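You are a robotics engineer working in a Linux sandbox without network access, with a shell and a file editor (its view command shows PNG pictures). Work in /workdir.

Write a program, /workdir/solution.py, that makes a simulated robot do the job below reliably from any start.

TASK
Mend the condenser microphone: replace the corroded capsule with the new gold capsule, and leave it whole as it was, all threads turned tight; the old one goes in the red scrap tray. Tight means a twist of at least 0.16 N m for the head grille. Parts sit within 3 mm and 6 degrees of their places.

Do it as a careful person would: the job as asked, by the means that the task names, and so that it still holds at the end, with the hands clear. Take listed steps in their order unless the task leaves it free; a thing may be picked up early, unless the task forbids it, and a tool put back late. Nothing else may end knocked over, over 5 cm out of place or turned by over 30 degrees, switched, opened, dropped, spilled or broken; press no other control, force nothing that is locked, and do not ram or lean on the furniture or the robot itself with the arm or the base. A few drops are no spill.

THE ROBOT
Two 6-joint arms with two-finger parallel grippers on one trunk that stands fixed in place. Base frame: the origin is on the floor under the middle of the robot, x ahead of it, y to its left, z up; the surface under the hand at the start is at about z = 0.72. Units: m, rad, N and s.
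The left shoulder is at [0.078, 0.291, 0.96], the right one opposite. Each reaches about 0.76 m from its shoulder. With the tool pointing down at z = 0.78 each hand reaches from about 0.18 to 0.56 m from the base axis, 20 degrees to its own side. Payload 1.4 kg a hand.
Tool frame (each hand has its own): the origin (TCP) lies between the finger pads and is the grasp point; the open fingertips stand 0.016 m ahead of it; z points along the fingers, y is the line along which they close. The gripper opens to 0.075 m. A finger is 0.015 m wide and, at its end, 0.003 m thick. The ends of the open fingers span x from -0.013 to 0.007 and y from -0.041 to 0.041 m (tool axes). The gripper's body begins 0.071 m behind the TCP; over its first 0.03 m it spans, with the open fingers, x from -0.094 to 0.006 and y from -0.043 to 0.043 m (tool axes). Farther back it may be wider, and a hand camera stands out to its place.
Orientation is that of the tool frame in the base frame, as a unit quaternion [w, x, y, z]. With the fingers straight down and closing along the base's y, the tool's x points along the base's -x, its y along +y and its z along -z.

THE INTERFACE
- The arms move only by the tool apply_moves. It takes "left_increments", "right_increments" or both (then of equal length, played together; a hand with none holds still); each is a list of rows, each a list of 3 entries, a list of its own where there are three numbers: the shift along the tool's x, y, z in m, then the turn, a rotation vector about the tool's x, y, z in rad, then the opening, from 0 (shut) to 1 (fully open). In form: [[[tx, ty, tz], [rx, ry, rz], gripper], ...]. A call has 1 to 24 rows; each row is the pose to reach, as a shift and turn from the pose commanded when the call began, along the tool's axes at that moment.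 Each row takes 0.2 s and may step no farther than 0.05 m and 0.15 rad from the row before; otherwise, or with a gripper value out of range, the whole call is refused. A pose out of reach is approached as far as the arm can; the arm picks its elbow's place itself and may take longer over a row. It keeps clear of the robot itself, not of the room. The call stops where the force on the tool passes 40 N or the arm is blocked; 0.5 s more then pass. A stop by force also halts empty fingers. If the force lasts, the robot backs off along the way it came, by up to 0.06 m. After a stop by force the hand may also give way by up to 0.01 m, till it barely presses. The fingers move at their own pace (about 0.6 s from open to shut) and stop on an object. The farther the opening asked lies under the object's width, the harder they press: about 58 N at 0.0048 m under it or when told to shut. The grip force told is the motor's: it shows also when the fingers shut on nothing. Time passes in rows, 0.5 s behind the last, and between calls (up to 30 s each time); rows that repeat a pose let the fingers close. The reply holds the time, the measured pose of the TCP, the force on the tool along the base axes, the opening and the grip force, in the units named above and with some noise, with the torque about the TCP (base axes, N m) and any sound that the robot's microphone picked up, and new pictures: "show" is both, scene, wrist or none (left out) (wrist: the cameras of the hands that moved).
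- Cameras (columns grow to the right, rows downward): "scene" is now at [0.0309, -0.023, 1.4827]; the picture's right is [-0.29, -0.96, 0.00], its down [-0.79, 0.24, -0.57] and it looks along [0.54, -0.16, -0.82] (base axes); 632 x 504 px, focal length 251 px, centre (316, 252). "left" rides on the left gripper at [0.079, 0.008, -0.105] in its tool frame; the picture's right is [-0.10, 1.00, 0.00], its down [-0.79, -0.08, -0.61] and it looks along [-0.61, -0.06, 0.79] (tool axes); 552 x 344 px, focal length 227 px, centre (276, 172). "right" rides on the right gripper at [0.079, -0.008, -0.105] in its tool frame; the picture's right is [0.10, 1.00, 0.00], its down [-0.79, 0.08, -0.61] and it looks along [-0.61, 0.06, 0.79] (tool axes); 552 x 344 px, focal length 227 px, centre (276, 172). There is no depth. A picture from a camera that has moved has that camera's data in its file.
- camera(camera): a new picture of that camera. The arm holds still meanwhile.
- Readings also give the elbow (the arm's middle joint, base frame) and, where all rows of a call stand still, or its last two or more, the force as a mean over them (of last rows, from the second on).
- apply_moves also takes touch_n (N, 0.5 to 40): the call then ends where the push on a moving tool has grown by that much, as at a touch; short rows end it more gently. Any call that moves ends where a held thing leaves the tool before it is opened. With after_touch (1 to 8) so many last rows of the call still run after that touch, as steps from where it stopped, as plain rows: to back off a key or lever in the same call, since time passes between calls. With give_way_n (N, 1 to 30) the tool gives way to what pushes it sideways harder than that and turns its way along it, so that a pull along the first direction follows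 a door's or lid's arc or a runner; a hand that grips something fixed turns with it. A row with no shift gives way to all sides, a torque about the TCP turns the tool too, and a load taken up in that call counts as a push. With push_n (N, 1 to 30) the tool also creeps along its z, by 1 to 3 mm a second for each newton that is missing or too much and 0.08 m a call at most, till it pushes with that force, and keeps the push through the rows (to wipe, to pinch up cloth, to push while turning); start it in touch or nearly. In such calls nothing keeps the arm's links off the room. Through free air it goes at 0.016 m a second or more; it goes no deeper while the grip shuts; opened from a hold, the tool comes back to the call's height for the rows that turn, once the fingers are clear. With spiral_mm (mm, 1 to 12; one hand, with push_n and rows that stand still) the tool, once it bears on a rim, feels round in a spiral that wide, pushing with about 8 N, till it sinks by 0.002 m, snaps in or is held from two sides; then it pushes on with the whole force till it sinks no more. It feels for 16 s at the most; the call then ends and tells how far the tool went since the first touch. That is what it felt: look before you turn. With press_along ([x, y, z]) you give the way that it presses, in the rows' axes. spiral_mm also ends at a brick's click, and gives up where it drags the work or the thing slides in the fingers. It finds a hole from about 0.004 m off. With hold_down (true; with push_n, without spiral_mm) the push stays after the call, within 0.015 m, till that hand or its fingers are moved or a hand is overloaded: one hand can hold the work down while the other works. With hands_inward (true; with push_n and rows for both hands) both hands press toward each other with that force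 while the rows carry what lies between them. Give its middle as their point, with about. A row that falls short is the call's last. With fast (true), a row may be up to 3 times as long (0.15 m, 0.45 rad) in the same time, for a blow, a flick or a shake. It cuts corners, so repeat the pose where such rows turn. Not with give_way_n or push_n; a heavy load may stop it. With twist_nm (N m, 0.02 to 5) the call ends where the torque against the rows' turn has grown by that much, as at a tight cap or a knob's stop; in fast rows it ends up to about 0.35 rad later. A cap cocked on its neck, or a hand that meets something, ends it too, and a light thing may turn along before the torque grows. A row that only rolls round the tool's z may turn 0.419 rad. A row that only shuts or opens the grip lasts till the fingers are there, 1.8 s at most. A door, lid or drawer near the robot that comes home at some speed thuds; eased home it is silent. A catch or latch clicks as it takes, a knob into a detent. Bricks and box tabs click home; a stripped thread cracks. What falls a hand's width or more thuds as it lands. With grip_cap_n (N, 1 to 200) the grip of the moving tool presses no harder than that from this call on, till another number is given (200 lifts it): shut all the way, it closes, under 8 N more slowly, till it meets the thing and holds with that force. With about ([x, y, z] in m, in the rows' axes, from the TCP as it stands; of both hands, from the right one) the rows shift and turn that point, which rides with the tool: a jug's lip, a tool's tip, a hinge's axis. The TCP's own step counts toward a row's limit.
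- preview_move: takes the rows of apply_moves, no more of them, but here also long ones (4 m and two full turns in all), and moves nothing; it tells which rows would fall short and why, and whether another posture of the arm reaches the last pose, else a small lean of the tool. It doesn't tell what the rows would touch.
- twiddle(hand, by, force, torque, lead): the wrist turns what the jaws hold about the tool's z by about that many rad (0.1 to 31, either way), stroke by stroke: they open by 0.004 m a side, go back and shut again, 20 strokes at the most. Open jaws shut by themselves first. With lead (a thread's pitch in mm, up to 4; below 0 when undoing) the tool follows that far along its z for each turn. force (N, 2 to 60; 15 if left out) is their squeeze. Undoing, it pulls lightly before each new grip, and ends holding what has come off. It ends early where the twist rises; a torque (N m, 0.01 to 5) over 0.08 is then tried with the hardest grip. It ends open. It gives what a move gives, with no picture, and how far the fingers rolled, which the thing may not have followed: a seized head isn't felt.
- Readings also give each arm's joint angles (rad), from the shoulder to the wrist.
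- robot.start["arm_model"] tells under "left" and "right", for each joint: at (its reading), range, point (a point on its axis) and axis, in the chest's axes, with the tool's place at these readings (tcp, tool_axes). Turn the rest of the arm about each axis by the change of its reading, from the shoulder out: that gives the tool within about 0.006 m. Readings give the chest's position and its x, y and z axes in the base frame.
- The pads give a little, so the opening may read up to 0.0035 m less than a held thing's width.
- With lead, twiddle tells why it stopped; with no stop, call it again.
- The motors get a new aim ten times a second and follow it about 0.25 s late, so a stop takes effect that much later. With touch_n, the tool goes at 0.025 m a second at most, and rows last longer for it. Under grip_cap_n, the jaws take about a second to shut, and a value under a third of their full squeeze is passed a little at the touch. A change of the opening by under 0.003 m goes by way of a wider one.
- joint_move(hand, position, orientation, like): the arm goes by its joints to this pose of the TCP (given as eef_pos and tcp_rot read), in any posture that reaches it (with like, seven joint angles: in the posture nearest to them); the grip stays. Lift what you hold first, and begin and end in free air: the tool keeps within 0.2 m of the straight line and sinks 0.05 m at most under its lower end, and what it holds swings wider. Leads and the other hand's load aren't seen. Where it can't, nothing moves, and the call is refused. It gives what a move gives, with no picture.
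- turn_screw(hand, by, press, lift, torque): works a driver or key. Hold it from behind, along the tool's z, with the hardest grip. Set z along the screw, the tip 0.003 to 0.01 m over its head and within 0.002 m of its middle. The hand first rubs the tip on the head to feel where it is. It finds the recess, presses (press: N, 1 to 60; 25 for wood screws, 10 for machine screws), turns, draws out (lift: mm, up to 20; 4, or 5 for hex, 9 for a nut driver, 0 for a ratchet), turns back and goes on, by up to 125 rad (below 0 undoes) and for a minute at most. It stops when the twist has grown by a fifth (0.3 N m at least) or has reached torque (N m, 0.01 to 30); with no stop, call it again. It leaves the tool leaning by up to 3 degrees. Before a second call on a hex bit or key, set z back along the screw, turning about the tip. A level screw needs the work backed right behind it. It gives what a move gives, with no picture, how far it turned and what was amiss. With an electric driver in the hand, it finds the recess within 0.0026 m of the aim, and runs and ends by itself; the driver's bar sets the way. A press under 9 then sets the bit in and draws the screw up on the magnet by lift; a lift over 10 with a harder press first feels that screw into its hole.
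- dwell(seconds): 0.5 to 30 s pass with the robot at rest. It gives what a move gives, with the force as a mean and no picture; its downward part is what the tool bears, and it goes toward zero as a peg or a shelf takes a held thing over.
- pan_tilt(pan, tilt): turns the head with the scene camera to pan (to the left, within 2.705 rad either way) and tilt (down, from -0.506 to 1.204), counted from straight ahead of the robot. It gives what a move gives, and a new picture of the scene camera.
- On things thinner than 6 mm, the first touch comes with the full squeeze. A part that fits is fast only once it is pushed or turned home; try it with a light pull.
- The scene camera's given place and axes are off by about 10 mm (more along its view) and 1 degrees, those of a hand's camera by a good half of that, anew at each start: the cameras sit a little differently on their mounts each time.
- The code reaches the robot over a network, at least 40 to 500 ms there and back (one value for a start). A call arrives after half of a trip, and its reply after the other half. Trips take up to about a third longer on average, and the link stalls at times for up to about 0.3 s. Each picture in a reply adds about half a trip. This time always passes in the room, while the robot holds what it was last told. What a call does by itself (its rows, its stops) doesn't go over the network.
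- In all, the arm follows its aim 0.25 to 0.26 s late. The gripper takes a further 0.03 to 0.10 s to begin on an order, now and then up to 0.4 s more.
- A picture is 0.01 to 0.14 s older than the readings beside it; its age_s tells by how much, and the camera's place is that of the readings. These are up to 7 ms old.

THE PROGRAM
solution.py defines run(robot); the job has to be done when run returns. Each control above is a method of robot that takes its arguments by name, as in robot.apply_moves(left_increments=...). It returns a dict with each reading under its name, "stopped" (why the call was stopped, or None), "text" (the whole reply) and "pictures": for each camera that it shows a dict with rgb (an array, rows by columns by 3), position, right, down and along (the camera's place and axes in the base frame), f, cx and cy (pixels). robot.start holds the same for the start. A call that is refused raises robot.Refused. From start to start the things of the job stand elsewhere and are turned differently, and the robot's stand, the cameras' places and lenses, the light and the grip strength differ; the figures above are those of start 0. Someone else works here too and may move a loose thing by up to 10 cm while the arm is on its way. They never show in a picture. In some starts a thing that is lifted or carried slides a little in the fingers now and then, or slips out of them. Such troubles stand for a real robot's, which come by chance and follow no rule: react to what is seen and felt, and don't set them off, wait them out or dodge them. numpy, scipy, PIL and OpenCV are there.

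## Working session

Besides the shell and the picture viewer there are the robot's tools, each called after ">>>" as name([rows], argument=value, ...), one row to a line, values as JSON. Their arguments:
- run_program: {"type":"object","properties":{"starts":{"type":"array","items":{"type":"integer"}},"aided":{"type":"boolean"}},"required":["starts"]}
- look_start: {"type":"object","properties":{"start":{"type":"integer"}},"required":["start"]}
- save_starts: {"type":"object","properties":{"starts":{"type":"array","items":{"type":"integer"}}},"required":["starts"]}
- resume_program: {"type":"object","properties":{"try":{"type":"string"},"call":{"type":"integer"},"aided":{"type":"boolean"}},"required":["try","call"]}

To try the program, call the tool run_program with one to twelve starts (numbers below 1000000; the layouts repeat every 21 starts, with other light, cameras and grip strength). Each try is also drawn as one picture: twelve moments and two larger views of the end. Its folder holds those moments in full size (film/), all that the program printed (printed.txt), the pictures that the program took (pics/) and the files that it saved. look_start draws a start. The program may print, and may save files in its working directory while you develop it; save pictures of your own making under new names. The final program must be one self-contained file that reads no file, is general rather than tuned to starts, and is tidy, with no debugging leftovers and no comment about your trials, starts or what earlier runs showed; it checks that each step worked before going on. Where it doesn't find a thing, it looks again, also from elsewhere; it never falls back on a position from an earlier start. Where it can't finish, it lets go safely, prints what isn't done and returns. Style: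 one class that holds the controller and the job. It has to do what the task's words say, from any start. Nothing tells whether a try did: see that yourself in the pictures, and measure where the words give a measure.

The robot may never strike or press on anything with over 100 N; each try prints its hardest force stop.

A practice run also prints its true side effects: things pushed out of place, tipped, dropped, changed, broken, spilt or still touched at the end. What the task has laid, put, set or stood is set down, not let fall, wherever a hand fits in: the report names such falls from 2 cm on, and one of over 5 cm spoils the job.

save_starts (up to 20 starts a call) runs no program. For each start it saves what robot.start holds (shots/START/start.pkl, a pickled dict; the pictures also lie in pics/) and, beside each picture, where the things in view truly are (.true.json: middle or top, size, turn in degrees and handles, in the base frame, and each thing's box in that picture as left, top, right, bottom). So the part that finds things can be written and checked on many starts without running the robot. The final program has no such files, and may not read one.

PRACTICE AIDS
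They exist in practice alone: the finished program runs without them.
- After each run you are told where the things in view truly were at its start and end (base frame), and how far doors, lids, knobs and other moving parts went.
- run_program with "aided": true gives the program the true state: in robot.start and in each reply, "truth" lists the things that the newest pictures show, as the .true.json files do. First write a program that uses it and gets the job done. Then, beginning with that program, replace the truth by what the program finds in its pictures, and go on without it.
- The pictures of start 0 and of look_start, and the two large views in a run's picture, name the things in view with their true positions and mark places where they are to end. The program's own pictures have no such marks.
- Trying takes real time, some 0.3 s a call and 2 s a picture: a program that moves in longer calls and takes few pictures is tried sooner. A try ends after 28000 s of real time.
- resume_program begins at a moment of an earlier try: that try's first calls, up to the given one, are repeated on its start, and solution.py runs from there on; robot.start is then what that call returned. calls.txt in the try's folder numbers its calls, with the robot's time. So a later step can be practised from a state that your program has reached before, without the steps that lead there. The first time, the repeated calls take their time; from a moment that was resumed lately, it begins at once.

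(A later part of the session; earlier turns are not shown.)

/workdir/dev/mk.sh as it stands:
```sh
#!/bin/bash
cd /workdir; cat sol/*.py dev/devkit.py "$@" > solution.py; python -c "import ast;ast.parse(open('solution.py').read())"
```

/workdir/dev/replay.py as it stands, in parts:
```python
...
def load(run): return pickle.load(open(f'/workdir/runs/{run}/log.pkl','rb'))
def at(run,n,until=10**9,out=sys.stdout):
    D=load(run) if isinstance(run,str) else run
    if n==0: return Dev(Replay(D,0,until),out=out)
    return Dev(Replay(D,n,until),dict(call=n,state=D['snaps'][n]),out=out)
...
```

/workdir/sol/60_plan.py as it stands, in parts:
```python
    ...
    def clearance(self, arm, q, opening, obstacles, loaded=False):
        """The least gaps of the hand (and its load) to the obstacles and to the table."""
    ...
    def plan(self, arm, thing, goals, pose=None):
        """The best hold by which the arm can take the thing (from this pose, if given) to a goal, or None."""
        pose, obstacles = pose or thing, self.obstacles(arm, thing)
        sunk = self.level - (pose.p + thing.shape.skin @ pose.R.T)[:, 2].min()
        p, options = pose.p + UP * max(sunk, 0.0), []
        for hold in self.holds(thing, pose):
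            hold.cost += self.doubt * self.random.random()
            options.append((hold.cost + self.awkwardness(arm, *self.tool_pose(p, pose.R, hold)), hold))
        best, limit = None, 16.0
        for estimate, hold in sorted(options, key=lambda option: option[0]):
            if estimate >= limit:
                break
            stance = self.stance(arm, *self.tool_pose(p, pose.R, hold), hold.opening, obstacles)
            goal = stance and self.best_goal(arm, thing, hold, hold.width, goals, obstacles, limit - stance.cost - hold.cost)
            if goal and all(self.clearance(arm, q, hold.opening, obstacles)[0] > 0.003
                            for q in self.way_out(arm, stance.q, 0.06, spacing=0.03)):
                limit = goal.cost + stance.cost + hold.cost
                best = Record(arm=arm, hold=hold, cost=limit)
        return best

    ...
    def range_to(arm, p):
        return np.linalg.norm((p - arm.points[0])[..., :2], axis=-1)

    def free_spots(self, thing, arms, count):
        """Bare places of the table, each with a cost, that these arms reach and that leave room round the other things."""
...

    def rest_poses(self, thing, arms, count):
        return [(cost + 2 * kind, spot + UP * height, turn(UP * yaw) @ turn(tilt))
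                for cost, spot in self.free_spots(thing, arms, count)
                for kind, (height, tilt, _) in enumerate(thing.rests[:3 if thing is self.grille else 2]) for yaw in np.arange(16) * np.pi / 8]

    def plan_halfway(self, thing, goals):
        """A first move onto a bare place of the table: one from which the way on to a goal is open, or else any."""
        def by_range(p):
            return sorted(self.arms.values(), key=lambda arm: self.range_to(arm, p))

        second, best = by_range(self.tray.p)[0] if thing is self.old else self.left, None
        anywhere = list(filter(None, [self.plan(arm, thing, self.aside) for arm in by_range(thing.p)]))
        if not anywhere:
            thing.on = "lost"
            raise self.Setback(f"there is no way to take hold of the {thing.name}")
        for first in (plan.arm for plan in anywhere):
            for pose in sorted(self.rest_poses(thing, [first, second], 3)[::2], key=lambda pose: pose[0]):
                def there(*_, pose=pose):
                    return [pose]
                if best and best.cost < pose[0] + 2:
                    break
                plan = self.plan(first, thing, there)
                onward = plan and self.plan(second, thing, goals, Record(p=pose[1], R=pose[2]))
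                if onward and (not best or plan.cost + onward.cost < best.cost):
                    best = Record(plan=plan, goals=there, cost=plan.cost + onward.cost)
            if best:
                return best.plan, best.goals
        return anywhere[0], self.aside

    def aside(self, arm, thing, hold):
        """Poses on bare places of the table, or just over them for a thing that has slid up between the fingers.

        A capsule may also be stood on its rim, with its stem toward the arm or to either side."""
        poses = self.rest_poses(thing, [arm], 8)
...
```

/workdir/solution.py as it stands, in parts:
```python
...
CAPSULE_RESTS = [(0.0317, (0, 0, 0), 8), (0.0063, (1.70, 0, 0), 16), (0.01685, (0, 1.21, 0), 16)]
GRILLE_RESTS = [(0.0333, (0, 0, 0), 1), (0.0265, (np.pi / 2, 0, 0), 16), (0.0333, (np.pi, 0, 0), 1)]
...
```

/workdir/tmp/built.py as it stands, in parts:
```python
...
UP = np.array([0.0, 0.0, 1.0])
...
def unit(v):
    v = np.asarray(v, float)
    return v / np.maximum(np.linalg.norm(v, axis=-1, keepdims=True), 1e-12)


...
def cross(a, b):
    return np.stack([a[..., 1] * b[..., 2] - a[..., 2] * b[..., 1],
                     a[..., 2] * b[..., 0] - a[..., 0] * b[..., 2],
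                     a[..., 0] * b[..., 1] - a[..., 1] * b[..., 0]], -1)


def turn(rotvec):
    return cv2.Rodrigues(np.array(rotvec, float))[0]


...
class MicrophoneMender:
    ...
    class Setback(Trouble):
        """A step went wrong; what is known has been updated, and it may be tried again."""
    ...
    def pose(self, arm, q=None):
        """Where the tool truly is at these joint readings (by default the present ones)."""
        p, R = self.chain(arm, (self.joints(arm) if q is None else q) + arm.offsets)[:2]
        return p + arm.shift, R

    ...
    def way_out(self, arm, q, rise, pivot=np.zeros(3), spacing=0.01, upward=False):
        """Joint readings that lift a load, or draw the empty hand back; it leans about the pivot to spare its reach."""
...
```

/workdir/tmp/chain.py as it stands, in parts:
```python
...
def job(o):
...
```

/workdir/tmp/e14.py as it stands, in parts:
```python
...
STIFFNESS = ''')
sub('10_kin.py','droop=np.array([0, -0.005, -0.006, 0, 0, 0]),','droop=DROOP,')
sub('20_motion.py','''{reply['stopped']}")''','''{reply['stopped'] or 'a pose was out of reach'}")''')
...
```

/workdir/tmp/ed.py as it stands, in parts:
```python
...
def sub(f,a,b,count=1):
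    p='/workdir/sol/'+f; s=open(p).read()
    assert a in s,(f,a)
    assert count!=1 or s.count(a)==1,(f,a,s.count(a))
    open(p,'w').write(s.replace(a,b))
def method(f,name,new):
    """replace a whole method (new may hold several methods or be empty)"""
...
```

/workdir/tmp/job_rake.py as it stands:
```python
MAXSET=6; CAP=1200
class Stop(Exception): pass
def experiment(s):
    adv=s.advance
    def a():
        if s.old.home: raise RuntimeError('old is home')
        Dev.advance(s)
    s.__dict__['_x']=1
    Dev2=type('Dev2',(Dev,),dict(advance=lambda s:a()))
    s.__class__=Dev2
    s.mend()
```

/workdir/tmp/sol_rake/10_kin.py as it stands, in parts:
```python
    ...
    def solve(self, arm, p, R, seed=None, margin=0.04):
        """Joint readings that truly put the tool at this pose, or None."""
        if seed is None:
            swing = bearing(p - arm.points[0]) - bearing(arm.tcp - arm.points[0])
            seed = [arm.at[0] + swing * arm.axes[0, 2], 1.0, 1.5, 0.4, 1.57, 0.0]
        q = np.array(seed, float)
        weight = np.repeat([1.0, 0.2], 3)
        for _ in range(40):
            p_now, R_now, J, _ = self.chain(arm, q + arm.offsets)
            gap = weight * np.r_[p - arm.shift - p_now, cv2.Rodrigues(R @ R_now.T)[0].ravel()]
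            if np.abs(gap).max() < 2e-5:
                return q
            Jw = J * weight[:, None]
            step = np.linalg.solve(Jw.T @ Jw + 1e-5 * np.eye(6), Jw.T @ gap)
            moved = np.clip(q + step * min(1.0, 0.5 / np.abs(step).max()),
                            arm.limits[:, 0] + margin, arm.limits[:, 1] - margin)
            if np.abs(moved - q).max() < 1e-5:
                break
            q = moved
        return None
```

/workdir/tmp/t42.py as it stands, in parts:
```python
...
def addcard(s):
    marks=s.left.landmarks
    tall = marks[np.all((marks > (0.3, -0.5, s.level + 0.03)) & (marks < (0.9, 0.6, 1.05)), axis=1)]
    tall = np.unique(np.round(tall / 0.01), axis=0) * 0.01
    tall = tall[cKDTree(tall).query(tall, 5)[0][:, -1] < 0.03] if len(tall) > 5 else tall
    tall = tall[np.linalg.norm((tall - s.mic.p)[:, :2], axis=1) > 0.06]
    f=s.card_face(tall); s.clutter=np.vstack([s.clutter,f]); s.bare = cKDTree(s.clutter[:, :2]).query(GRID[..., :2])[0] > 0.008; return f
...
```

```bash
cd /workdir; cp -r sol tmp/sol_v9a; python - <<'E'
import sys; sys.path.insert(0,'tmp')
from ed import *
method('60_plan.py','tool_pose','''
    @staticmethod
    def tool_pose(p, R, hold):
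        """The tool's pose (or poses) that puts a thing, held like this, at p and R."""
        return p - R @ (hold.p @ hold.R), R @ hold.R.T
''')
method('60_plan.py','awkwardness','''
    def awkwardness(self, arm, p, R):
        """A quick measure of how far tool poses are from the arm's easy postures."""
        out = unit((p - arm.points[0]) * [1, 1, 0])
        ahead, aside = ((way[..., None] * R).sum(-2).T for way in (out, cross(UP, out)))
        lean, swing, roll = np.arctan2(ahead[2], -R[..., 2, 2]), np.arcsin(np.clip(aside[2], -1, 1)), np.arctan2(*aside[:2])
        wrist = np.linalg.norm(p + R @ [-0.044, 0, -0.166] - arm.points[0] - 0.04 * UP, axis=-1)
        camera = (p + R @ arm.camera_at)[..., 2] - self.level
        possible = (np.abs(roll) < 2.15) & (lean > -1.1) & (lean < 1.7) & (wrist < 0.62) & (camera > 0.03)
        return np.where(possible, 0.2 * roll ** 2 + swing ** 2 + 0.6 * (lean - 0.35) ** 2, np.inf)
''')
method('60_plan.py','best_goal','''
    def best_goal(self, arm, thing, hold, width, goals, obstacles, limit=np.inf):
        """The cheapest of the poses offered by goals() at which the thing can be let go from this hold."""
        offers, best = goals(arm, thing, hold), None
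        if not offers:
            return None
        costs, places, turns = map(np.array, zip(*offers))
        tool_p, tool_R = self.tool_pose(places, turns, hold)
        estimates = costs + self.awkwardness(arm, tool_p, tool_R)
        for k in np.argsort(estimates, kind="stable"):
            if estimates[k] >= limit:
                break
            stance = self.stance(arm, tool_p[k], tool_R[k], width + 0.016, obstacles)
            if stance and stance.cost + costs[k] < limit:
                limit = stance.cost + costs[k]
                best = Record(q=stance.q, p=places[k], R=turns[k], cost=limit)
        return best
''')
E
cat dev/replay.py; cat > tmp/prof.py <<'E'
import sys; sys.path.insert(0,'/workdir/tmp')
from chain import *
import cProfile,pstats
res=pickle.load(open('tmp/cov0.pkl','rb'))[0::5]
res=[o for o in res if o['which']=='grille']
for o in res[:int(sys.argv[1])]:
    pr=cProfile.Profile(); pr.enable(); job(o); pr.disable()
    pstats.Stats(pr).sort_stats('cumtime').print_stats('plan|stance|solve|free_spots|aside|best_goal|way_out|clearance|rest_poses|holds',14)
E
timeout 500 python tmp/prof.py 3 2>&1 | grep -v '^$' | cut -c1-170
```

```text
import glob,sys,pickle,os,numpy as np
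sys.path.insert(0,'/workdir/dev')
import viz
src=''.join(open(f).read() for f in sorted(glob.glob('/workdir/sol/*.py')))+open('/workdir/dev/devkit.py').read()
open('/workdir/tmp/built.py','w').write(src)
exec(compile(src,'/workdir/tmp/built.py','exec'))
class Done(Exception): pass
class Replay:
    class Refused(Exception): pass
    def __init__(s,D,n,until): s.D=D; s.i=n-D['base']; s.start=D['log'][s.i][2]; s.until=until
    def __getattr__(s,name):
        def f(**k):
            s.i+=1
            if s.i>=len(s.D['log']) or s.i+s.D['base']>s.until: raise Done()
            e=s.D['log'][s.i]
            if e[0]!=name or e[1].get('show')!=k.get('show'): print('REPLAY DIVERGES at',s.i+s.D['base']); raise Done()
            return e[2]
        return f
def load(run): return pickle.load(open(f'/workdir/runs/{run}/log.pkl','rb'))
def at(run,n,until=10**9,out=sys.stdout):
    D=load(run) if isinstance(run,str) else run
    if n==0: return Dev(Replay(D,0,until),out=out)
    return Dev(Replay(D,n,until),dict(call=n,state=D['snaps'][n]),out=out)
def upto(run,n,quiet=True):
    """state just as call n returned (and all computing after it done)"""
    D=load(run) if isinstance(run,str) else run
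    k=max([c for c in D['snaps'] if c<n] or [0]); s=at(D,k,n,open(os.devnull,'w') if quiet else sys.stdout)
    try: s.mend()
    except Done: pass
    s._out=sys.stdout; s._depth=0
    return s
def view_at(s,D,n):
    r=D['log'][n-D['base']][2]; cam=[c for c in r['pictures'] if c!='scene'][0]
    v=s.develop(s.view_of(cam,r)); v.truth={t['name']:t for t in r.get('truth',[]) or [] if 'centre' in t}; return v
def up(view,sc,gamma=0.8):
    im=np.clip(255*(view.rgb[...,::-1]/255.)**gamma,0,255).astype(np.uint8)
    return cv2.resize(im,None,fx=sc,fy=sc,interpolation=cv2.INTER_CUBIC)
def cut(im,uv,half,sc,label=''):
    u,v=(np.array(uv)*sc).astype(int); h=int(half*sc)
    im=cv2.copyMakeBorder(im,h,h,h,h,cv2.BORDER_CONSTANT); u=np.clip(u,0,im.shape[1]-2*h); v=np.clip(v,0,im.shape[0]-2*h)
    c=np.ascontiguousarray(im[v:v+2*h,u:u+2*h][::-1,::-1]); cv2.putText(c,str(label),(3,14),0,0.5,(0,255,0),1); return c
def Rz(a): return turn([0,0,a])
def draw(m,v,things,sc=4,gamma=0.7):
    im=up(v,sc,gamma=gamma)
    for t in things:
        e=m.outline(v,t,[o for o in things if o is not t])
        if not len(e.points): continue
        px=m.project(v,t.p+e.points@t.R.T); off,cl=m.find_edges(v,e,px,2)
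        ok=(cl>0.5)&(np.abs(off)<1.2)
        viz.dots(im,px[ok],sc,(0,255,0),1); viz.dots(im,px[~ok],sc,(255,0,255),1)
    return im
CAP=1e9; MAXSET=1e9
030_start69 grille 2 [0.5  0.24] l50/aside/c5.1/l0.7 l50/there/c3.1/l0.7 l50/on_boss/c0.6/l0.0 OK 112s
         66914312 function calls (66914224 primitive calls) in 112.687 seconds
   Ordered by: cumulative time
   List reduced from 411 to 19 due to restriction <'plan|stance|solve|free_spots|aside|best_goal|way_out|clearance|rest_poses|holds'>
   List reduced from 19 to 14 due to restriction <14>
   ncalls  tottime  percall  cumtime  percall filename:lineno(function)
      146    0.068    0.000  112.402    0.770 /workdir/tmp/built.py:1858(plan)
      146    0.624    0.004  112.330    0.769 /workdir/tmp/built.py:1201(plan)
        2    0.002    0.001  109.920   54.960 /workdir/tmp/built.py:1246(plan_halfway)
    26131    0.144    0.000   94.759    0.004 /workdir/tmp/built.py:1134(stance)
    26349    9.125    0.000   85.307    0.003 /workdir/tmp/built.py:228(solve)
    15181    4.462    0.000    9.056    0.001 /workdir/tmp/built.py:1056(clearance)
      146    0.622    0.004    6.752    0.046 /workdir/tmp/built.py:1147(holds)
     7038    0.060    0.000    4.186    0.001 /workdir/tmp/built.py:1184(best_goal)
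        3    0.000    0.000    2.499    0.833 /workdir/tmp/built.py:1380(choose_plan)
       67    0.036    0.001    0.913    0.014 /workdir/tmp/built.py:1270(aside)
       69    0.143    0.002    0.893    0.013 /workdir/tmp/built.py:1241(rest_poses)
  3595001    0.596    0.000    0.635    0.000 {built-in method builtins.isinstance}
      128    0.042    0.000    0.426    0.003 /workdir/tmp/built.py:336(way_out)
030_start71 grille 1 [0.44 0.2 ] l50/aside/c8.6/l0.5 l50/aside/c4.1/l0.5 l50/there/c3.7/l0.9 l50/on_boss/c0.6/l0.0 OK 232s
         126642715 function calls (126642678 primitive calls) in 232.243 seconds
   Ordered by: cumulative time
   List reduced from 401 to 19 due to restriction <'plan|stance|solve|free_spots|aside|best_goal|way_out|clearance|rest_poses|holds'>
   List reduced from 19 to 14 due to restriction <14>
   ncalls  tottime  percall  cumtime  percall filename:lineno(function)
      215    0.107    0.000  231.419    1.076 /workdir/tmp/built.py:1858(plan)
      215    1.084    0.005  231.307    1.076 /workdir/tmp/built.py:1201(plan)
        3    0.002    0.001  226.900   75.633 /workdir/tmp/built.py:1246(plan_halfway)
    44822    0.177    0.000  204.912    0.005 /workdir/tmp/built.py:1134(stance)
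    45080   20.825    0.000  191.314    0.004 /workdir/tmp/built.py:228(solve)
    19486    6.794    0.000   13.562    0.001 /workdir/tmp/built.py:1056(clearance)
      215    1.023    0.005   10.882    0.051 /workdir/tmp/built.py:1147(holds)
        4    0.000    0.000    4.546    1.137 /workdir/tmp/built.py:1380(choose_plan)
     2708    0.040    0.000    3.830    0.001 /workdir/tmp/built.py:1184(best_goal)
  6868229    1.229    0.000    1.296    0.000 {built-in method builtins.isinstance}
       39    0.088    0.002    0.570    0.015 /workdir/tmp/built.py:1241(rest_poses)
       36    0.024    0.001    0.570    0.016 /workdir/tmp/built.py:1270(aside)
       92    0.035    0.000    0.346    0.004 /workdir/tmp/built.py:336(way_out)
030_start74 grille 1 [0.26 0.11] l50/there/c2.7/l0.9 l50/on_boss/c0.7/l0.0 OK 22s
         12604181 function calls (12604151 primitive calls) in 22.672 seconds
   Ordered by: cumulative time
   List reduced from 401 to 19 due to restriction <'plan|stance|solve|free_spots|aside|best_goal|way_out|clearance|rest_poses|holds'>
   List reduced from 19 to 14 due to restriction <14>
   ncalls  tottime  percall  cumtime  percall filename:lineno(function)
       44    0.021    0.000   22.333    0.508 /workdir/tmp/built.py:1858(plan)
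       44    0.186    0.004   22.310    0.507 /workdir/tmp/built.py:1201(plan)
        1    0.001    0.001   19.690   19.690 /workdir/tmp/built.py:1246(plan_halfway)
     5251    0.030    0.000   16.835    0.003 /workdir/tmp/built.py:1134(stance)
     5316    1.520    0.000   14.138    0.003 /workdir/tmp/built.py:228(solve)
     3768    1.509    0.000    2.685    0.001 /workdir/tmp/built.py:1056(clearance)
        2    0.000    0.000    2.654    1.327 /workdir/tmp/built.py:1380(choose_plan)
       44    0.199    0.005    2.128    0.048 /workdir/tmp/built.py:1147(holds)
     1178    0.012    0.000    1.588    0.001 /workdir/tmp/built.py:1184(best_goal)
       19    0.042    0.002    0.278    0.015 /workdir/tmp/built.py:1241(rest_poses)
       18    0.011    0.001    0.277    0.015 /workdir/tmp/built.py:1270(aside)
       39    0.013    0.000    0.131    0.003 /workdir/tmp/built.py:336(way_out)
   651323    0.113    0.000    0.122    0.000 {built-in method builtins.isinstance}
```

```bash
cd /workdir; python - <<'E'
import sys; sys.path.insert(0,'tmp')
from ed import *
sub('60_plan.py','''            stance = self.stance(arm, *self.tool_pose(p, pose.R, hold), hold.opening, obstacles)
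            goal = stance and self.best_goal(arm, thing, hold, hold.width, goals, obstacles, limit - stance.cost - hold.cost)
            if goal and all(self.clearance(arm, q, hold.opening, obstacles)[0] > 0.003
                            for q in self.way_out(arm, stance.q, 0.06, spacing=0.03)):
''','''            goal = self.best_goal(arm, thing, hold, hold.width, goals, obstacles, limit - estimate)
            stance = goal and self.stance(arm, *self.tool_pose(p, pose.R, hold), hold.opening, obstacles)
            if stance and goal.cost + stance.cost + hold.cost < limit and all(
                    self.clearance(arm, q, hold.opening, obstacles)[0] > 0.003
                    for q in self.way_out(arm, stance.q, 0.06, spacing=0.03)):
''')
sub('60_plan.py','''                plan = self.plan(first, thing, there)
                onward = plan and self.plan(second, thing, goals, Record(p=pose[1], R=pose[2]))
                if onward and (not best or plan.cost + onward.cost < best.cost):
''','''                onward = self.plan(second, thing, goals, Record(p=pose[1], R=pose[2]))
                plan = onward and self.plan(first, thing, there)
                if plan and (not best or plan.cost + onward.cost < best.cost):
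''')
E
timeout 560 python tmp/chain.py 0 5 2>&1 | cut -c1-170
```

```text
030_start69 old 1 [ 0.52 -0.09] r32/in_tray/c2.5/l0.3 OK 1s
030_start69 grille 2 [0.5  0.24] l50/aside/c5.1/l0.7 l50/there/c3.1/l0.7 l50/on_boss/c0.6/l0.0 OK 46s
030_start71 gold 1 [ 0.34 -0.08] r32/in_socket/c7.7/l1.4 l32/in_socket/c0.8/l0.2 OK 2s
030_start69 gold 1 [0.4  0.21] l32/there/c8.5/l0.2 l32/in_socket/c4.2/l1.1 OK 99s
030_start74 old 1 [ 0.51 -0.  ] r32/in_tray/c2.5/l0.5 OK 23s
030_start74 grille 1 [0.26 0.11] l50/there/c2.7/l0.9 l50/on_boss/c0.7/l0.0 OK 28s
030_start76 old 2 [0.43 0.13] l9/in_tray/c2.2/l0.3 OK 0s
030_start76 grille 0 [0.45 0.12] l50/on_boss/c2.1/l0.0 OK 0s
030_start77 old 1 [0.49 0.1 ] l32/in_tray/c2.6/l0.5 OK 2s
030_start77 gold 2 [0.38 0.15] l9/there/c5.3/l0.9 l32/in_socket/c0.5/l0.3 OK 39s
030_start78 old 1 [ 0.57 -0.06] r32/in_tray/c2.6/l0.3 OK 1s
030_start71 grille 1 [0.44 0.2 ] l50/aside/c8.6/l0.5 l50/aside/c4.1/l0.5 l50/there/c3.7/l0.9 l50/on_boss/c0.6/l0.0 OK 190s
030_start78 grille 0 [0.46 0.16] l50/on_boss/c2.7/l0.0 OK 0s
030_start82 gold 1 [0.39 0.25] l32/in_socket/c4.7/l1.4 OK 0s
030_start78 gold 2 [0.57 0.14] r32/there/c9.0/l1.1 l32/in_socket/c1.0/l0.2 OK 48s
030_start83 old 1 [0.49 0.14] l32/in_tray/c3.0/l0.7 OK 1s
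030_start82 grille 1 [0.36 0.02] l50/there/c6.0/l0.9 l50/on_boss/c0.7/l0.0 OK 44s
030_start84 old 1 [0.36 0.  ] r32/in_tray/c2.6/l0.5 OK 15s
030_start83 grille 1 [0.46 0.26] l50/aside/c8.0/l0.5 r50/there/c3.7/l0.9 l50/on_boss/c0.7/l0.0 OK 117s
030_start87 old 2 [0.68 0.17] NOWAY 0s
030_start84 grille 2 [0.32 0.37] l50/aside/c7.1/l0.2 l50/aside/c6.3/l0.7 l50/there/c4.8/l0.9 l50/on_boss/c0.6/l0.0 OK 81s
030_start89 old 1 [ 0.56 -0.2 ] r32/in_tray/c2.5/l0.3 OK 0s
030_start89 gold 1 [ 0.43 -0.11] r32/in_socket/c4.0/l1.3 OK 1s
030_start87 gold 1 [0.53 0.29] l32/there/c9.2/l0.8 l32/in_socket/c3.3/l1.3 OK 39s
030_start99 gold 1 [0.7  0.04] NOWAY 1s
030_start89 grille 1 [0.45 0.33] l50/there/c2.9/l0.7 l50/on_boss/c0.7/l0.0 OK 27s
031_start105 old 1 [ 0.41 -0.12] r32/in_tray/c2.7/l0.3 OK 10s
030_start99 grille 1 [0.35 0.08] r50/there/c3.5/l0.9 l50/on_boss/c0.8/l0.0 OK 41s
031_start106 old 1 [0.35 0.09] l32/in_tray/c3.0/l0.5 OK 2s
031_start105 grille 2 [0.36 0.29] l50/aside/c7.0/l0.2 l50/aside/c6.5/l0.7 l50/there/c3.9/l0.7 l50/on_boss/c0.6/l0.0 OK 70s
031_start108 old 1 [0.49 0.13] l32/in_tray/c4.9/l0.3 OK 4s
031_start108 gold 2 [0.49 0.43] l9/there/c5.0/l0.9 l32/in_socket/c0.5/l0.3 OK 24s
031_start109 old 1 [0.44 0.01] l32/in_tray/c3.5/l0.7 OK 5s
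```

```bash
cd /workdir; cat > tmp/prof.py <<'E'
import sys; sys.path.insert(0,'/workdir/tmp')
from chain import *
import cProfile,pstats
res=pickle.load(open('tmp/cov0.pkl','rb'))[0::5]
res=[o for o in res if o['which']==sys.argv[2] and o['run']==sys.argv[1]]
for o in res[:1]:
    pr=cProfile.Profile(); pr.enable(); job(o); pr.disable()
    pstats.Stats(pr).sort_stats('cumtime').print_stats('built.py',16)
E
(timeout 400 python tmp/prof.py 030_start69 gold > tmp/p1.txt 2>&1 &) ; timeout 400 python tmp/prof.py 030_start69 grille > tmp/p2.txt 2>&1; timeout 200 python tmp/prof.py 030_start74 old > tmp/p3.txt 2>&1; sleep 20; cat tmp/p1.txt tmp/p2.txt tmp/p3.txt | grep -v '^$' | cut -c1-150
```

```text
030_start69 grille 2 [0.5  0.24] l50/aside/c5.1/l0.7 l50/there/c3.1/l0.7 l50/on_boss/c0.6/l0.0 OK 54s
         25505143 function calls (25505055 primitive calls) in 55.339 seconds
   Ordered by: cumulative time
   List reduced from 411 to 46 due to restriction <'built.py'>
   List reduced from 46 to 16 due to restriction <16>
   ncalls  tottime  percall  cumtime  percall filename:lineno(function)
      153    0.075    0.000   54.919    0.359 /workdir/tmp/built.py:1859(plan)
      153    0.819    0.005   54.840    0.358 /workdir/tmp/built.py:1201(plan)
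        2    0.000    0.000   53.912   26.956 /workdir/tmp/built.py:1866(g)
        2    0.001    0.001   53.912   26.956 /workdir/tmp/built.py:1247(plan_halfway)
    22372    0.200    0.000   29.187    0.001 /workdir/tmp/built.py:1184(best_goal)
     5625    0.032    0.000   25.534    0.005 /workdir/tmp/built.py:1134(stance)
     6186    2.657    0.000   23.893    0.004 /workdir/tmp/built.py:228(solve)
    97586    6.987    0.000   15.178    0.000 /workdir/tmp/built.py:200(chain)
  1481648    1.536    0.000   12.523    0.000 /workdir/tmp/built.py:100(turn)
   155458    4.083    0.000   11.157    0.000 /workdir/tmp/built.py:1124(awkwardness)
      153    0.860    0.006    9.038    0.059 /workdir/tmp/built.py:1147(holds)
      403    0.229    0.001    6.097    0.015 /workdir/tmp/built.py:1271(aside)
      405    0.942    0.002    5.884    0.015 /workdir/tmp/built.py:1242(rest_poses)
   144993    1.439    0.000    5.854    0.000 /workdir/tmp/built.py:121(tool_axes)
   253744    1.721    0.000    3.862    0.000 /workdir/tmp/built.py:94(cross)
     3387    1.249    0.000    2.562    0.001 /workdir/tmp/built.py:1056(clearance)
030_start74 old 1 [ 0.51 -0.  ] r32/in_tray/c2.5/l0.5 OK 24s
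         12278849 function calls (12278775 primitive calls) in 24.695 seconds
   Ordered by: cumulative time
   List reduced from 388 to 36 due to restriction <'built.py'>
   List reduced from 36 to 16 due to restriction <16>
   ncalls  tottime  percall  cumtime  percall filename:lineno(function)
        1    0.000    0.000   24.438   24.438 /workdir/tmp/built.py:1381(choose_plan)
        2    0.000    0.000   24.438   12.219 /workdir/tmp/built.py:1859(plan)
        2    0.010    0.005   24.437   12.218 /workdir/tmp/built.py:1201(plan)
      278    0.023    0.000   23.516    0.085 /workdir/tmp/built.py:1184(best_goal)
     2883    0.020    0.000   23.333    0.008 /workdir/tmp/built.py:1134(stance)
     2886    2.515    0.001   22.765    0.008 /workdir/tmp/built.py:228(solve)
    93639    6.384    0.000   13.900    0.000 /workdir/tmp/built.py:200(chain)
   601488    0.619    0.000    5.187    0.000 /workdir/tmp/built.py:100(turn)
    95299    0.704    0.000    1.625    0.000 /workdir/tmp/built.py:94(cross)
      278    0.146    0.001    0.890    0.003 /workdir/tmp/built.py:1283(in_tray)
    13217    0.124    0.000    0.500    0.000 /workdir/tmp/built.py:121(tool_axes)
      676    0.185    0.000    0.461    0.001 /workdir/tmp/built.py:1056(clearance)
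      679    0.031    0.000    0.230    0.000 /workdir/tmp/built.py:1034(hand_points)
    27532    0.036    0.000    0.188    0.000 /workdir/tmp/built.py:86(ramp)
     1610    0.079    0.000    0.173    0.000 /workdir/tmp/built.py:1124(awkwardness)
        3    0.157    0.052    0.159    0.053 /workdir/tmp/built.py:1807(__init__)
```

```bash
cd /workdir; cat tmp/p1.txt | grep -v '^$' | cut -c1-150 | head -16; python - <<'E'
import sys; sys.path.insert(0,'tmp')
from ed import *
method('60_plan.py','rest_poses','''
    def rest_poses(self, thing, arms, count):
        """Poses on bare places of the table, sixteen headings for each place and way to rest."""
        rests = thing.rests if thing is self.grille else thing.rests[:2]
        return [(cost + 2 * kind, spot + UP * height, turn(UP * yaw) @ turn(tilt))
                for cost, spot in self.free_spots(thing, arms, count)
                for kind, (height, tilt, _) in enumerate(rests) for yaw in np.arange(16) * np.pi / 8]
''')
method('60_plan.py','plan_halfway','''
    def plan_halfway(self, thing, goals):
        """A first move onto a bare place of the table: one from which the way on to a goal is open, or else any."""
        def by_range(p):
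            return sorted(self.arms.values(), key=lambda arm: self.range_to(arm, p))

        second, best = by_range(self.tray.p)[0] if thing is self.old else self.left, None
        anywhere = list(filter(None, [self.plan(arm, thing, self.aside) for arm in by_range(thing.p)]))
        if not anywhere:
            thing.on = "lost"
            raise self.Setback(f"there is no way to take hold of the {thing.name}")
        alike, stride = (16, 16) if thing.shape.round else (1, 2)
        for first in (plan.arm for plan in anywhere):
            poses = self.rest_poses(thing, [first, second], 3)
            for k in sorted(range(0, len(poses), stride), key=lambda k: poses[k][0]):
                def there(*_, offers=poses[k:k + alike]):
                    return offers
                cost, p, R = poses[k]
                if best and best.cost < cost + 2:
                    break
                onward = self.plan(second, thing, goals, Record(p=p, R=R))
                plan = onward and self.plan(first, thing, there)
                if plan and (not best or plan.cost + onward.cost < best.cost):
                    best = Record(plan=plan, goals=there, cost=plan.cost + onward.cost)
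            if best:
                return best.plan, best.goals
        return anywhere[0], self.aside
''')
sub('10_kin.py','''        weight = np.repeat([1.0, 0.2], 3)
        for _ in range(40):
''','''        weight = np.repeat([1.0, 0.2], 3)
        for _ in range(40):
''') if False else None
E
grep -n "def solve" -A 24 sol/*.py | head -5; timeout 560 python tmp/chain.py 0 5 2>&1 | cut -c1-170
```

```text
030_start69 gold 1 [0.4  0.21] l32/there/c8.5/l0.2 l32/in_socket/c4.2/l1.1 OK 103s
         42928789 function calls (42928707 primitive calls) in 103.115 seconds
   Ordered by: cumulative time
   List reduced from 413 to 48 due to restriction <'built.py'>
   List reduced from 48 to 16 due to restriction <16>
   ncalls  tottime  percall  cumtime  percall filename:lineno(function)
      102    0.025    0.000  102.771    1.008 /workdir/tmp/built.py:1859(plan)
      102    0.298    0.003  102.743    1.007 /workdir/tmp/built.py:1201(plan)
        1    0.000    0.000   98.298   98.298 /workdir/tmp/built.py:1866(g)
        1    0.001    0.001   98.298   98.298 /workdir/tmp/built.py:1247(plan_halfway)
    19206    0.371    0.000   88.258    0.005 /workdir/tmp/built.py:1184(best_goal)
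    22011    0.238    0.000   85.087    0.004 /workdir/tmp/built.py:1134(stance)
    22848    8.116    0.000   72.402    0.003 /workdir/tmp/built.py:228(solve)
   285378   21.374    0.000   46.631    0.000 /workdir/tmp/built.py:200(chain)
  2120008    2.338    0.000   19.557    0.000 /workdir/tmp/built.py:100(turn)
    17169    5.741    0.000   12.427    0.001 /workdir/tmp/built.py:1056(clearance)
sol/10_kin.py:68:    def solve(self, arm, p, R, seed=None, margin=0.04):
sol/10_kin.py-69-        """Joint readings that truly put the tool at this pose, or None."""
sol/10_kin.py-70-        if seed is None:
sol/10_kin.py-71-            swing = bearing(p - arm.points[0]) - bearing(arm.tcp - arm.points[0])
sol/10_kin.py-72-            seed = [arm.at[0] + swing * arm.axes[0, 2], 1.0, 1.5, 0.4, 1.57, 0.0]
030_start69 old 1 [ 0.52 -0.09] r32/in_tray/c2.5/l0.3 OK 1s
030_start69 grille 2 [0.5  0.24] l50/aside/c5.1/l0.7 l50/there/c3.1/l0.7 l50/on_boss/c0.6/l0.0 OK 26s
030_start71 gold 1 [ 0.34 -0.08] r32/in_socket/c7.7/l1.4 l32/in_socket/c0.8/l0.2 OK 2s
030_start69 gold 1 [0.4  0.21] l32/there/c8.5/l0.2 l32/in_socket/c4.2/l1.1 OK 90s
030_start74 old 1 [ 0.51 -0.  ] r32/in_tray/c2.5/l0.5 OK 22s
030_start74 grille 1 [0.26 0.11] l50/there/c2.7/l0.9 l50/on_boss/c0.7/l0.0 OK 21s
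030_start76 old 2 [0.43 0.13] l9/in_tray/c2.2/l0.3 OK 0s
030_start76 grille 0 [0.45 0.12] l50/on_boss/c2.1/l0.0 OK 0s
030_start77 old 1 [0.49 0.1 ] l32/in_tray/c2.6/l0.5 OK 2s
030_start71 grille 1 [0.44 0.2 ] l50/aside/c8.6/l0.5 l50/aside/c4.1/l0.5 l50/there/c3.7/l0.9 l50/on_boss/c0.6/l0.0 OK 148s
030_start78 old 1 [ 0.57 -0.06] r32/in_tray/c2.6/l0.3 OK 1s
030_start77 gold 2 [0.38 0.15] l9/there/c5.3/l0.9 l32/in_socket/c0.5/l0.3 OK 48s
030_start78 grille 0 [0.46 0.16] l50/on_boss/c2.7/l0.0 OK 1s
030_start82 gold 1 [0.39 0.25] l32/in_socket/c4.7/l1.4 OK 0s
030_start78 gold 2 [0.57 0.14] r32/there/c9.0/l1.1 l32/in_socket/c1.0/l0.2 OK 37s
030_start83 old 1 [0.49 0.14] l32/in_tray/c3.0/l0.7 OK 1s
030_start82 grille 1 [0.36 0.02] l50/there/c5.7/l0.9 l50/on_boss/c0.7/l0.0 OK 31s
030_start84 old 1 [0.36 0.  ] r32/in_tray/c2.6/l0.5 OK 13s
030_start84 grille 2 [0.32 0.37] l50/aside/c7.1/l0.2 l50/aside/c6.3/l0.7 l50/there/c4.6/l0.9 l50/on_boss/c0.6/l0.0 OK 42s
030_start87 old 2 [0.68 0.17] NOWAY 0s
030_start83 grille 1 [0.46 0.26] l50/aside/c8.0/l0.5 r50/there/c3.7/l0.9 l50/on_boss/c0.7/l0.0 OK 86s
030_start89 old 1 [ 0.56 -0.2 ] r32/in_tray/c2.5/l0.3 OK 0s
030_start89 gold 1 [ 0.43 -0.11] r32/in_socket/c4.0/l1.3 OK 1s
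030_start89 grille 1 [0.45 0.33] l50/there/c2.8/l0.7 l50/on_boss/c0.7/l0.0 OK 21s
030_start99 gold 1 [0.7  0.04] NOWAY 1s
030_start87 gold 1 [0.53 0.29] l32/there/c9.2/l0.8 l32/in_socket/c3.3/l1.3 OK 50s
031_start105 old 1 [ 0.41 -0.12] r32/in_tray/c2.7/l0.3 OK 12s
030_start99 grille 1 [0.35 0.08] r50/there/c3.2/l0.9 l50/on_boss/c0.8/l0.0 OK 20s
031_start106 old 1 [0.35 0.09] l32/in_tray/c3.0/l0.5 OK 2s
031_start105 grille 2 [0.36 0.29] l50/aside/c7.0/l0.2 l50/aside/c6.5/l0.7 l50/there/c3.9/l0.7 l50/on_boss/c0.6/l0.0 OK 40s
031_start108 old 1 [0.49 0.13] l32/in_tray/c4.9/l0.3 OK 4s
031_start108 gold 2 [0.49 0.43] l9/there/c5.0/l0.9 l32/in_socket/c0.5/l0.3 OK 21s
031_start109 old 1 [0.44 0.01] l32/in_tray/c3.5/l0.7 OK 3s
031_start106 grille 2 [0.35 0.17] l50/aside/c5.9/l0.6 l50/aside/c5.9/l0.6 l50/aside/c5.9/l0.6 l50/aside/c5.9/l0.6 l50/aside/c5.9/l0.6 l50/aside/c5.9/l0.6 62s
031_start109 grille 0 [0.47 0.03] l50/on_boss/c0.8/l0.0 OK 0s
031_start110 gold 1 [ 0.47 -0.07] l32/in_socket/c6.4/l1.3 OK 1s
031_start110 grille 1 [0.4  0.38] l50/there/c4.4/l0.9 l50/on_boss/c0.7/l0.0 OK 8s
031_start112 old 1 [0.38 0.08] l32/in_tray/c5.6/l0.7 OK 11s
031_start112 grille 0 [0.38 0.08] l50/on_boss/c0.6/l0.0 OK 0s
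031_start119 old 2 [0.4  0.08] l9/in_tray/c2.1/l0.3 OK 0s
031_start109 gold 1 [ 0.66 -0.03] r32/there/c10.5/l0.8 r32/in_socket/c5.2/l1.4 OK 42s
031_start120 old 1 [0.71 0.  ] NOWAY 0s
031_start119 grille 1 [0.35 0.3 ] l50/there/c4.3/l0.9 l50/on_boss/c1.3/l0.0 OK 46s
035_start103 old 2 [ 0.4  -0.12] r9/in_tray/c1.1/l0.3 OK 1s
035_start103 gold 1 [0.44 0.16] l32/in_socket/c6.8/l1.3 OK 1s
035_start103 grille 0 [0.42 0.06] l50/on_boss/c2.5/l0.0 OK 0s
031_start120 gold 1 [0.59 0.13] l32/there/c8.6/l0.4 l32/in_socket/c3.3/l1.3 OK 41s
035_start106 gold 1 [0.71 0.26] l32/there/c9.1/l0.8 l32/in_socket/c3.4/l1.3 OK 24s
035_start107 old 1 [0.56 0.06] l32/in_tray/c3.3/l0.7 OK 2s
035_start107 grille 1 [ 0.36 -0.04] r50/there/c3.4/l0.9 l50/on_boss/c0.7/l0.0 OK 13s
035_start116 old 1 [0.54 0.04] r32/in_tray/c2.5/l0.3 OK 12s
```

```bash
cd /workdir; python - <<'E'
import sys; sys.path.insert(0,'tmp')
from ed import *
sub('60_plan.py','cost + 2 * kind, spot','cost + 2 * kind ** 2, spot')
E
cat dev/devkit.py dev/job.py dev/res.py; ls runs | tail -20
```

```text
import pickle, time, traceback
np.set_printoptions(precision=4,suppress=True,linewidth=220)
TN={'microphone':('microphone body',0.0565),'grille':('head grille',0.0),'corroded capsule':('corroded capsule',-0.0075),'gold capsule':('gold capsule',-0.0075)}
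class Dev(MicrophoneMender):
    def __init__(s,robot,resume=None,out=None):
        resume=resume or globals().get('RESUME')
        s._base=resume['call'] if resume else 0; s._log=[['start',{},robot.start]]; s._out=out or open('dev.txt','w'); s._snaps={}; s._depth=0; s._t0=time.process_time()
        s._resumed=bool(resume)
        if resume:
            s.__dict__.update(pickle.loads(resume['state'])); s.robot=robot; s.state=robot.start; s.__dict__.setdefault('bare',cKDTree(s.clutter[:,:2]).query(GRID[...,:2])[0]>0.008)
        else: super().__init__(robot)
    def n(s): return s._base+len(s._log)-1
    def snap(s): s._snaps.setdefault(s.n(),pickle.dumps({k:v for k,v in s.__dict__.items() if k not in ('robot','state') and not k.startswith('_')}))
    def say(s,*a): print(f'[{s.n()} t={s.state["time"]:.0f}]'+' '*s._depth,*a,file=s._out); s._out.flush()
    def call(s,name,**k):
        if s.state['time']>globals().get('CAP',1000) or s.__dict__.get('_setbacks',0)>globals().get('MAXSET',4): raise RuntimeError('dev cap')
        r=super().call(name,**k)
        s._log.append([name,k,r])
        x=[l for l in r['text'].split('\n') if not l.startswith(('left_','right_','chest','head pan','time')) and l.strip() and 'picture' not in l.lower() and 'joints allow' not in l]
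        if x: s.say('>',name,' | '.join(x)[:300])
        return r
    def rep(s,arm,tag=''):
        h=arm.side; r=s.state; p,R=s.pose(arm)
        s.say(tag,'p',p,'z',R[:,2].round(3),'dq',((arm.command-s.joints(arm))*1000).round().astype(int),'roll',round(s.joints(arm)[5],3),'F',r[h+'_contact_force'],'w',r[h+'_width'])
    def truth(s,name,fresh=False):
        for _,_,r in reversed(s._log):
            for t in r.get('truth',[]) or []:
                if t['name']==name and 'centre' in t: return t
            if fresh and r.get('pictures'): return None
    def vs(s,name,p,R):
        tn,h=TN[name]; t=s.truth(tn,True)
        if not t: return 'notruth'
        return f"T{t['centre']} y{t['yaw']} t{t['tilt']} d{((p+R[:,2]*h-t['centre'])*1000).round(1)} yaw{np.degrees(bearing(R[:,0])):.0f} tilt{np.degrees(np.arccos(np.clip(R[2,2],-1,1))):.1f}"
    def save(s):
        s.snap(); pickle.dump(dict(base=s._base,log=s._log,snaps=s._snaps),open('log.pkl','wb'))
    def survey(s):
        if s._resumed: return
        super().survey(); s.say('SURVEY',s.level,'mic',s.vs('microphone',s.mic.p,s.mic.R),'gold',s.gold.p,'tray',s.tray.p,'cpu',round(time.process_time()-s._t0))
    def advance(s):
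        s.snap(); s.say('== ADVANCE',[(t.name[:4],t.on,t.home) for t in s.things],'cpu',round(time.process_time()-s._t0))
        try: super().advance()
        except s.Trouble as e: s.say('!!',type(e).__name__,e); s._setbacks=s.__dict__.get('_setbacks',0)+1; raise
    def fit(s,*a,**k):
        f=super().fit(*a,**k); s.__dict__.setdefault('_fits',[]).append(f.support); return f
    def sup(s): 
        x=np.round(s.__dict__.get('_fits',[]),2); s._fits=[]; return f'sup {x.max():.2f}' if len(x) else 'sup -'
    def track(s,thing,view):
        s.sup(); b=thing.p; r=super().track(thing,view); s.say('track',thing.name,r,s.sup(),'moved',((thing.p-b)*1000).round(1),s.vs(thing.name,thing.p,thing.R)); return r
    def track_rider(s,thing,view,*a):
        s.sup(); r=super().track_rider(thing,view,*a); s.say('rider',thing.name,r,s.sup(),*(('rel',((thing.p-s.mic.p)@s.mic.R*1000).round(1),s.vs(thing.name,thing.p,thing.R)) if r else ())); return r
    def gauge_hold(s,arm,view):
        s.sup(); super().gauge_hold(arm,view); l=view.load[0]; s.say('hold',arm.load.name,s.sup(),(arm.hold.p*1000).round(1),'up',arm.hold.R[:,2].round(3),s.vs(arm.load.name,l.p,l.R))
    def search(s,thing,views,near=None,**k):
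        r=super().search(thing,views,near,**k); s.say('search',thing.name,len(views),r and (round(r.score,2),r.p,s.vs(thing.name,r.p,r.R))); return r
    def read_badge(s,view):
        r=super().read_badge(view); r is not None and s.say('badge yaw',round(np.degrees(wrap(r+np.pi/2)),1)); return r
    def plan(s,arm,thing,goals,pose=None):
        t=time.process_time(); r=super().plan(arm,thing,goals,pose)
        if pose is None and goals.__name__!='there': s.say('plan',arm.side,thing.name,goals.__name__,r and (round(r.cost,2),r.hold.p,r.hold.R[:,2].round(2)),f'{time.process_time()-t:.1f}s')
        return r
def _trace(name,after):
    f=getattr(MicrophoneMender,name,None)
    if f is None: return
    def g(s,*a,**k):
        d=[x.side if hasattr(x,'side') else x.name if hasattr(x,'name') else round(x,4) if isinstance(x,float) else x if isinstance(x,(int,str)) else '' for x in a]
        if not after and name!='take_over': s.say(name,*d)
        s._depth+=1
        try: r=f(s,*a,**k)
        finally: s._depth-=1
        arm=a[0] if a and hasattr(a[0],'side') else None
        if after and arm:
            x=''
            if name in('feel_round','trim','lower','wiggle','press','line_up') and arm.load and s.mic.p is not None and np.linalg.norm(s.off_axis(arm)[:2])<0.02: x=f'foot {(s.off_axis(arm)*1000).round(1)}'
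            if name=='trim': x+=f' miss {(s.entry_miss(arm,a[1])*1000).round(2)}'
            if name=='settle': x=f'miss {((s.pose(arm,a[1])[0]-s.pose(arm)[0])*1000).round(1)}'
            s.rep(arm,f"{name} {' '.join(map(str,d[1:]))} {x} {'' if r is None or isinstance(r,dict) else r}")
        elif after: s.say(name,*d,'->',r)
        return r
    setattr(Dev,name,g)
for _n in 'rake draw_near pick set_down scrap plug_in put_on unscrew screw_down straddle find take_over land enter stand_clear plan_halfway approach_mic retreat find_tray'.split(): _trace(_n,False)
for _n in 'go come_down lift settle grasp lower press wiggle trim screw swing comes_free tighten let_go search_tray lies_in_tray'.split(): _trace(_n,True)
def run(robot):
    s=Dev(robot)
    try: experiment(s)
    except Exception:
        s.say(traceback.format_exc()); print('EXC',traceback.format_exc()[-600:])
    finally: s.say('END cpu',round(time.process_time()-s._t0)); s.save()
MAXSET=6; CAP=1200
def experiment(s):
    s.mend()
# usage: res.py RUN CALL  -> tmp/resume.py
import sys,pickle
run,n=sys.argv[1],int(sys.argv[2])
D=pickle.load(open(f'{run}/log.pkl','rb')); print(sorted(D['snaps']))
open('tmp/resume.py','w').write(f"\nRESUME=dict(call={n},state={D['snaps'][n]!r})\n")
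035_start121
035_start122
035_start123
035_start124
035_start49
035_start99
036_start125
036_start126
036_start127
036_start128
036_start129
036_start130
036_start131
036_start132
036_start133
036_start134
036_start135
036_start136
037_start126
038_start126
```

```bash
cd /workdir; python - <<'E'
import sys; sys.path.insert(0,'tmp')
from t42 import *
D=load('037_start126'); s=at(D,63); f=addcard(s)
s.old.rests=s.gold.rests=CAPSULE_RESTS; s.grille.rests=GRILLE_RESTS
s.old.on='lost'; s.old.p=np.array([0.44,-0.2,s.level])
s.left.jolted=True; s.doubt=0.5
print(vars(s.old).keys())
st=pickle.dumps({k:v for k,v in s.__dict__.items() if k not in ('robot','state') and not k.startswith('_')})
open('tmp/resume.py','w').write(f"\nRESUME=dict(call=78,state={st!r})\n")
E
dev/mk.sh tmp/resume.py tmp/job_rake.py; ls -la solution.py
```

```text
dict_keys(['name', 'shape', 'stain', 'rests', 'heart', 'p', 'R', 'on', 'home', 'width', 'squeeze', 'opening', 'seat', 'play'])
-rw-r--r-- 1 agent agent 962910 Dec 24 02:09 solution.py
```

>>> resume_program(try="036_start126", call=78, aided=true)

```text
start 126: the program ran to its end; ended at 320 s after 41 calls; force stops 0; side effects: none; picture: runs/039_start126/film.png
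truly, at the start (base frame, m): microphone body middle [0.328, 0.123, 0.777], turned -42.0 degrees; gold capsule middle [0.444, 0.087, 0.744], turned -42.0 degrees; head grille middle [0.328, 0.123, 0.852], turned -42.0 degrees; red scrap tray top [0.437, -0.241, 0.724], turned -109.0 degrees; capsule holder middle [0.439, 0.299, 0.729], turned -61.0 degrees; red scrap tray middle [0.437, -0.241, 0.732], turned -109.0 degrees; yellow jack plug middle [0.558, 0.339, 0.727], turned 180.0 degrees; yellow jack plug middle [0.593, 0.339, 0.727], turned 180.0 degrees
truly, at the end (base frame, m): microphone body middle [0.329, 0.124, 0.777], turned -41.0 degrees; gold capsule middle [0.444, 0.087, 0.744], turned -42.0 degrees; head grille middle [0.368, 0.435, 0.753], turned 127.0 degrees; corroded capsule middle [0.408, -0.252, 0.732], turned 150.0 degrees; red scrap tray top [0.437, -0.241, 0.724], turned -109.0 degrees; red scrap tray middle [0.437, -0.241, 0.732], turned -109.0 degrees; teal band t-shirt middle [0.724, -0.41, 0.755], its own corners (two of the hem, then the upper outer ends) [[0.643, -0.406, 0.722], [0.719, -0.387, 0.721], [0.74, -0.509, 0.721], [0.663, -0.337, 0.723]], the middle of its top edge [0.815, -0.463, 0.722], 17% lying open; capsule holder middle [0.439, 0.299, 0.729], turned -61.0 degrees; microphone leaflet middle [0.704, 0.009, 0.853], turned -102.0 degrees; yellow jack plug middle [0.558, 0.339, 0.727], turned 180.0 degrees; yellow session lead middle [0.575, 0.475, 0.723]; yellow jack plug middle [0.593, 0.339, 0.727], turned 180.0 degrees
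EXC 
    s.mend()
    ~~~~~~^^
  File "solution.py", line 1802, in mend
    self.completes(self.work)
    ~~~~~~~~~~~~~~^^^^^^^^^^^
  File "solution.py", line 1795, in completes
    step()
    ~~~~^^
  File "solution.py", line 1783, in work
    self.advance()
    ~~~~~~~~~~~~^^
  File "solution.py", line 1905, in <lambda>
    Dev2=type('Dev2',(Dev,),dict(advance=lambda s:a()))
                                                  ~^^
  File "solution.py", line 1902, in a
    if s.old.home: raise RuntimeError('old is home')
                   ^^^^^^^^^^^^^^^^^^^^^^^^^^^^^^^^^
RuntimeError: old is home
```

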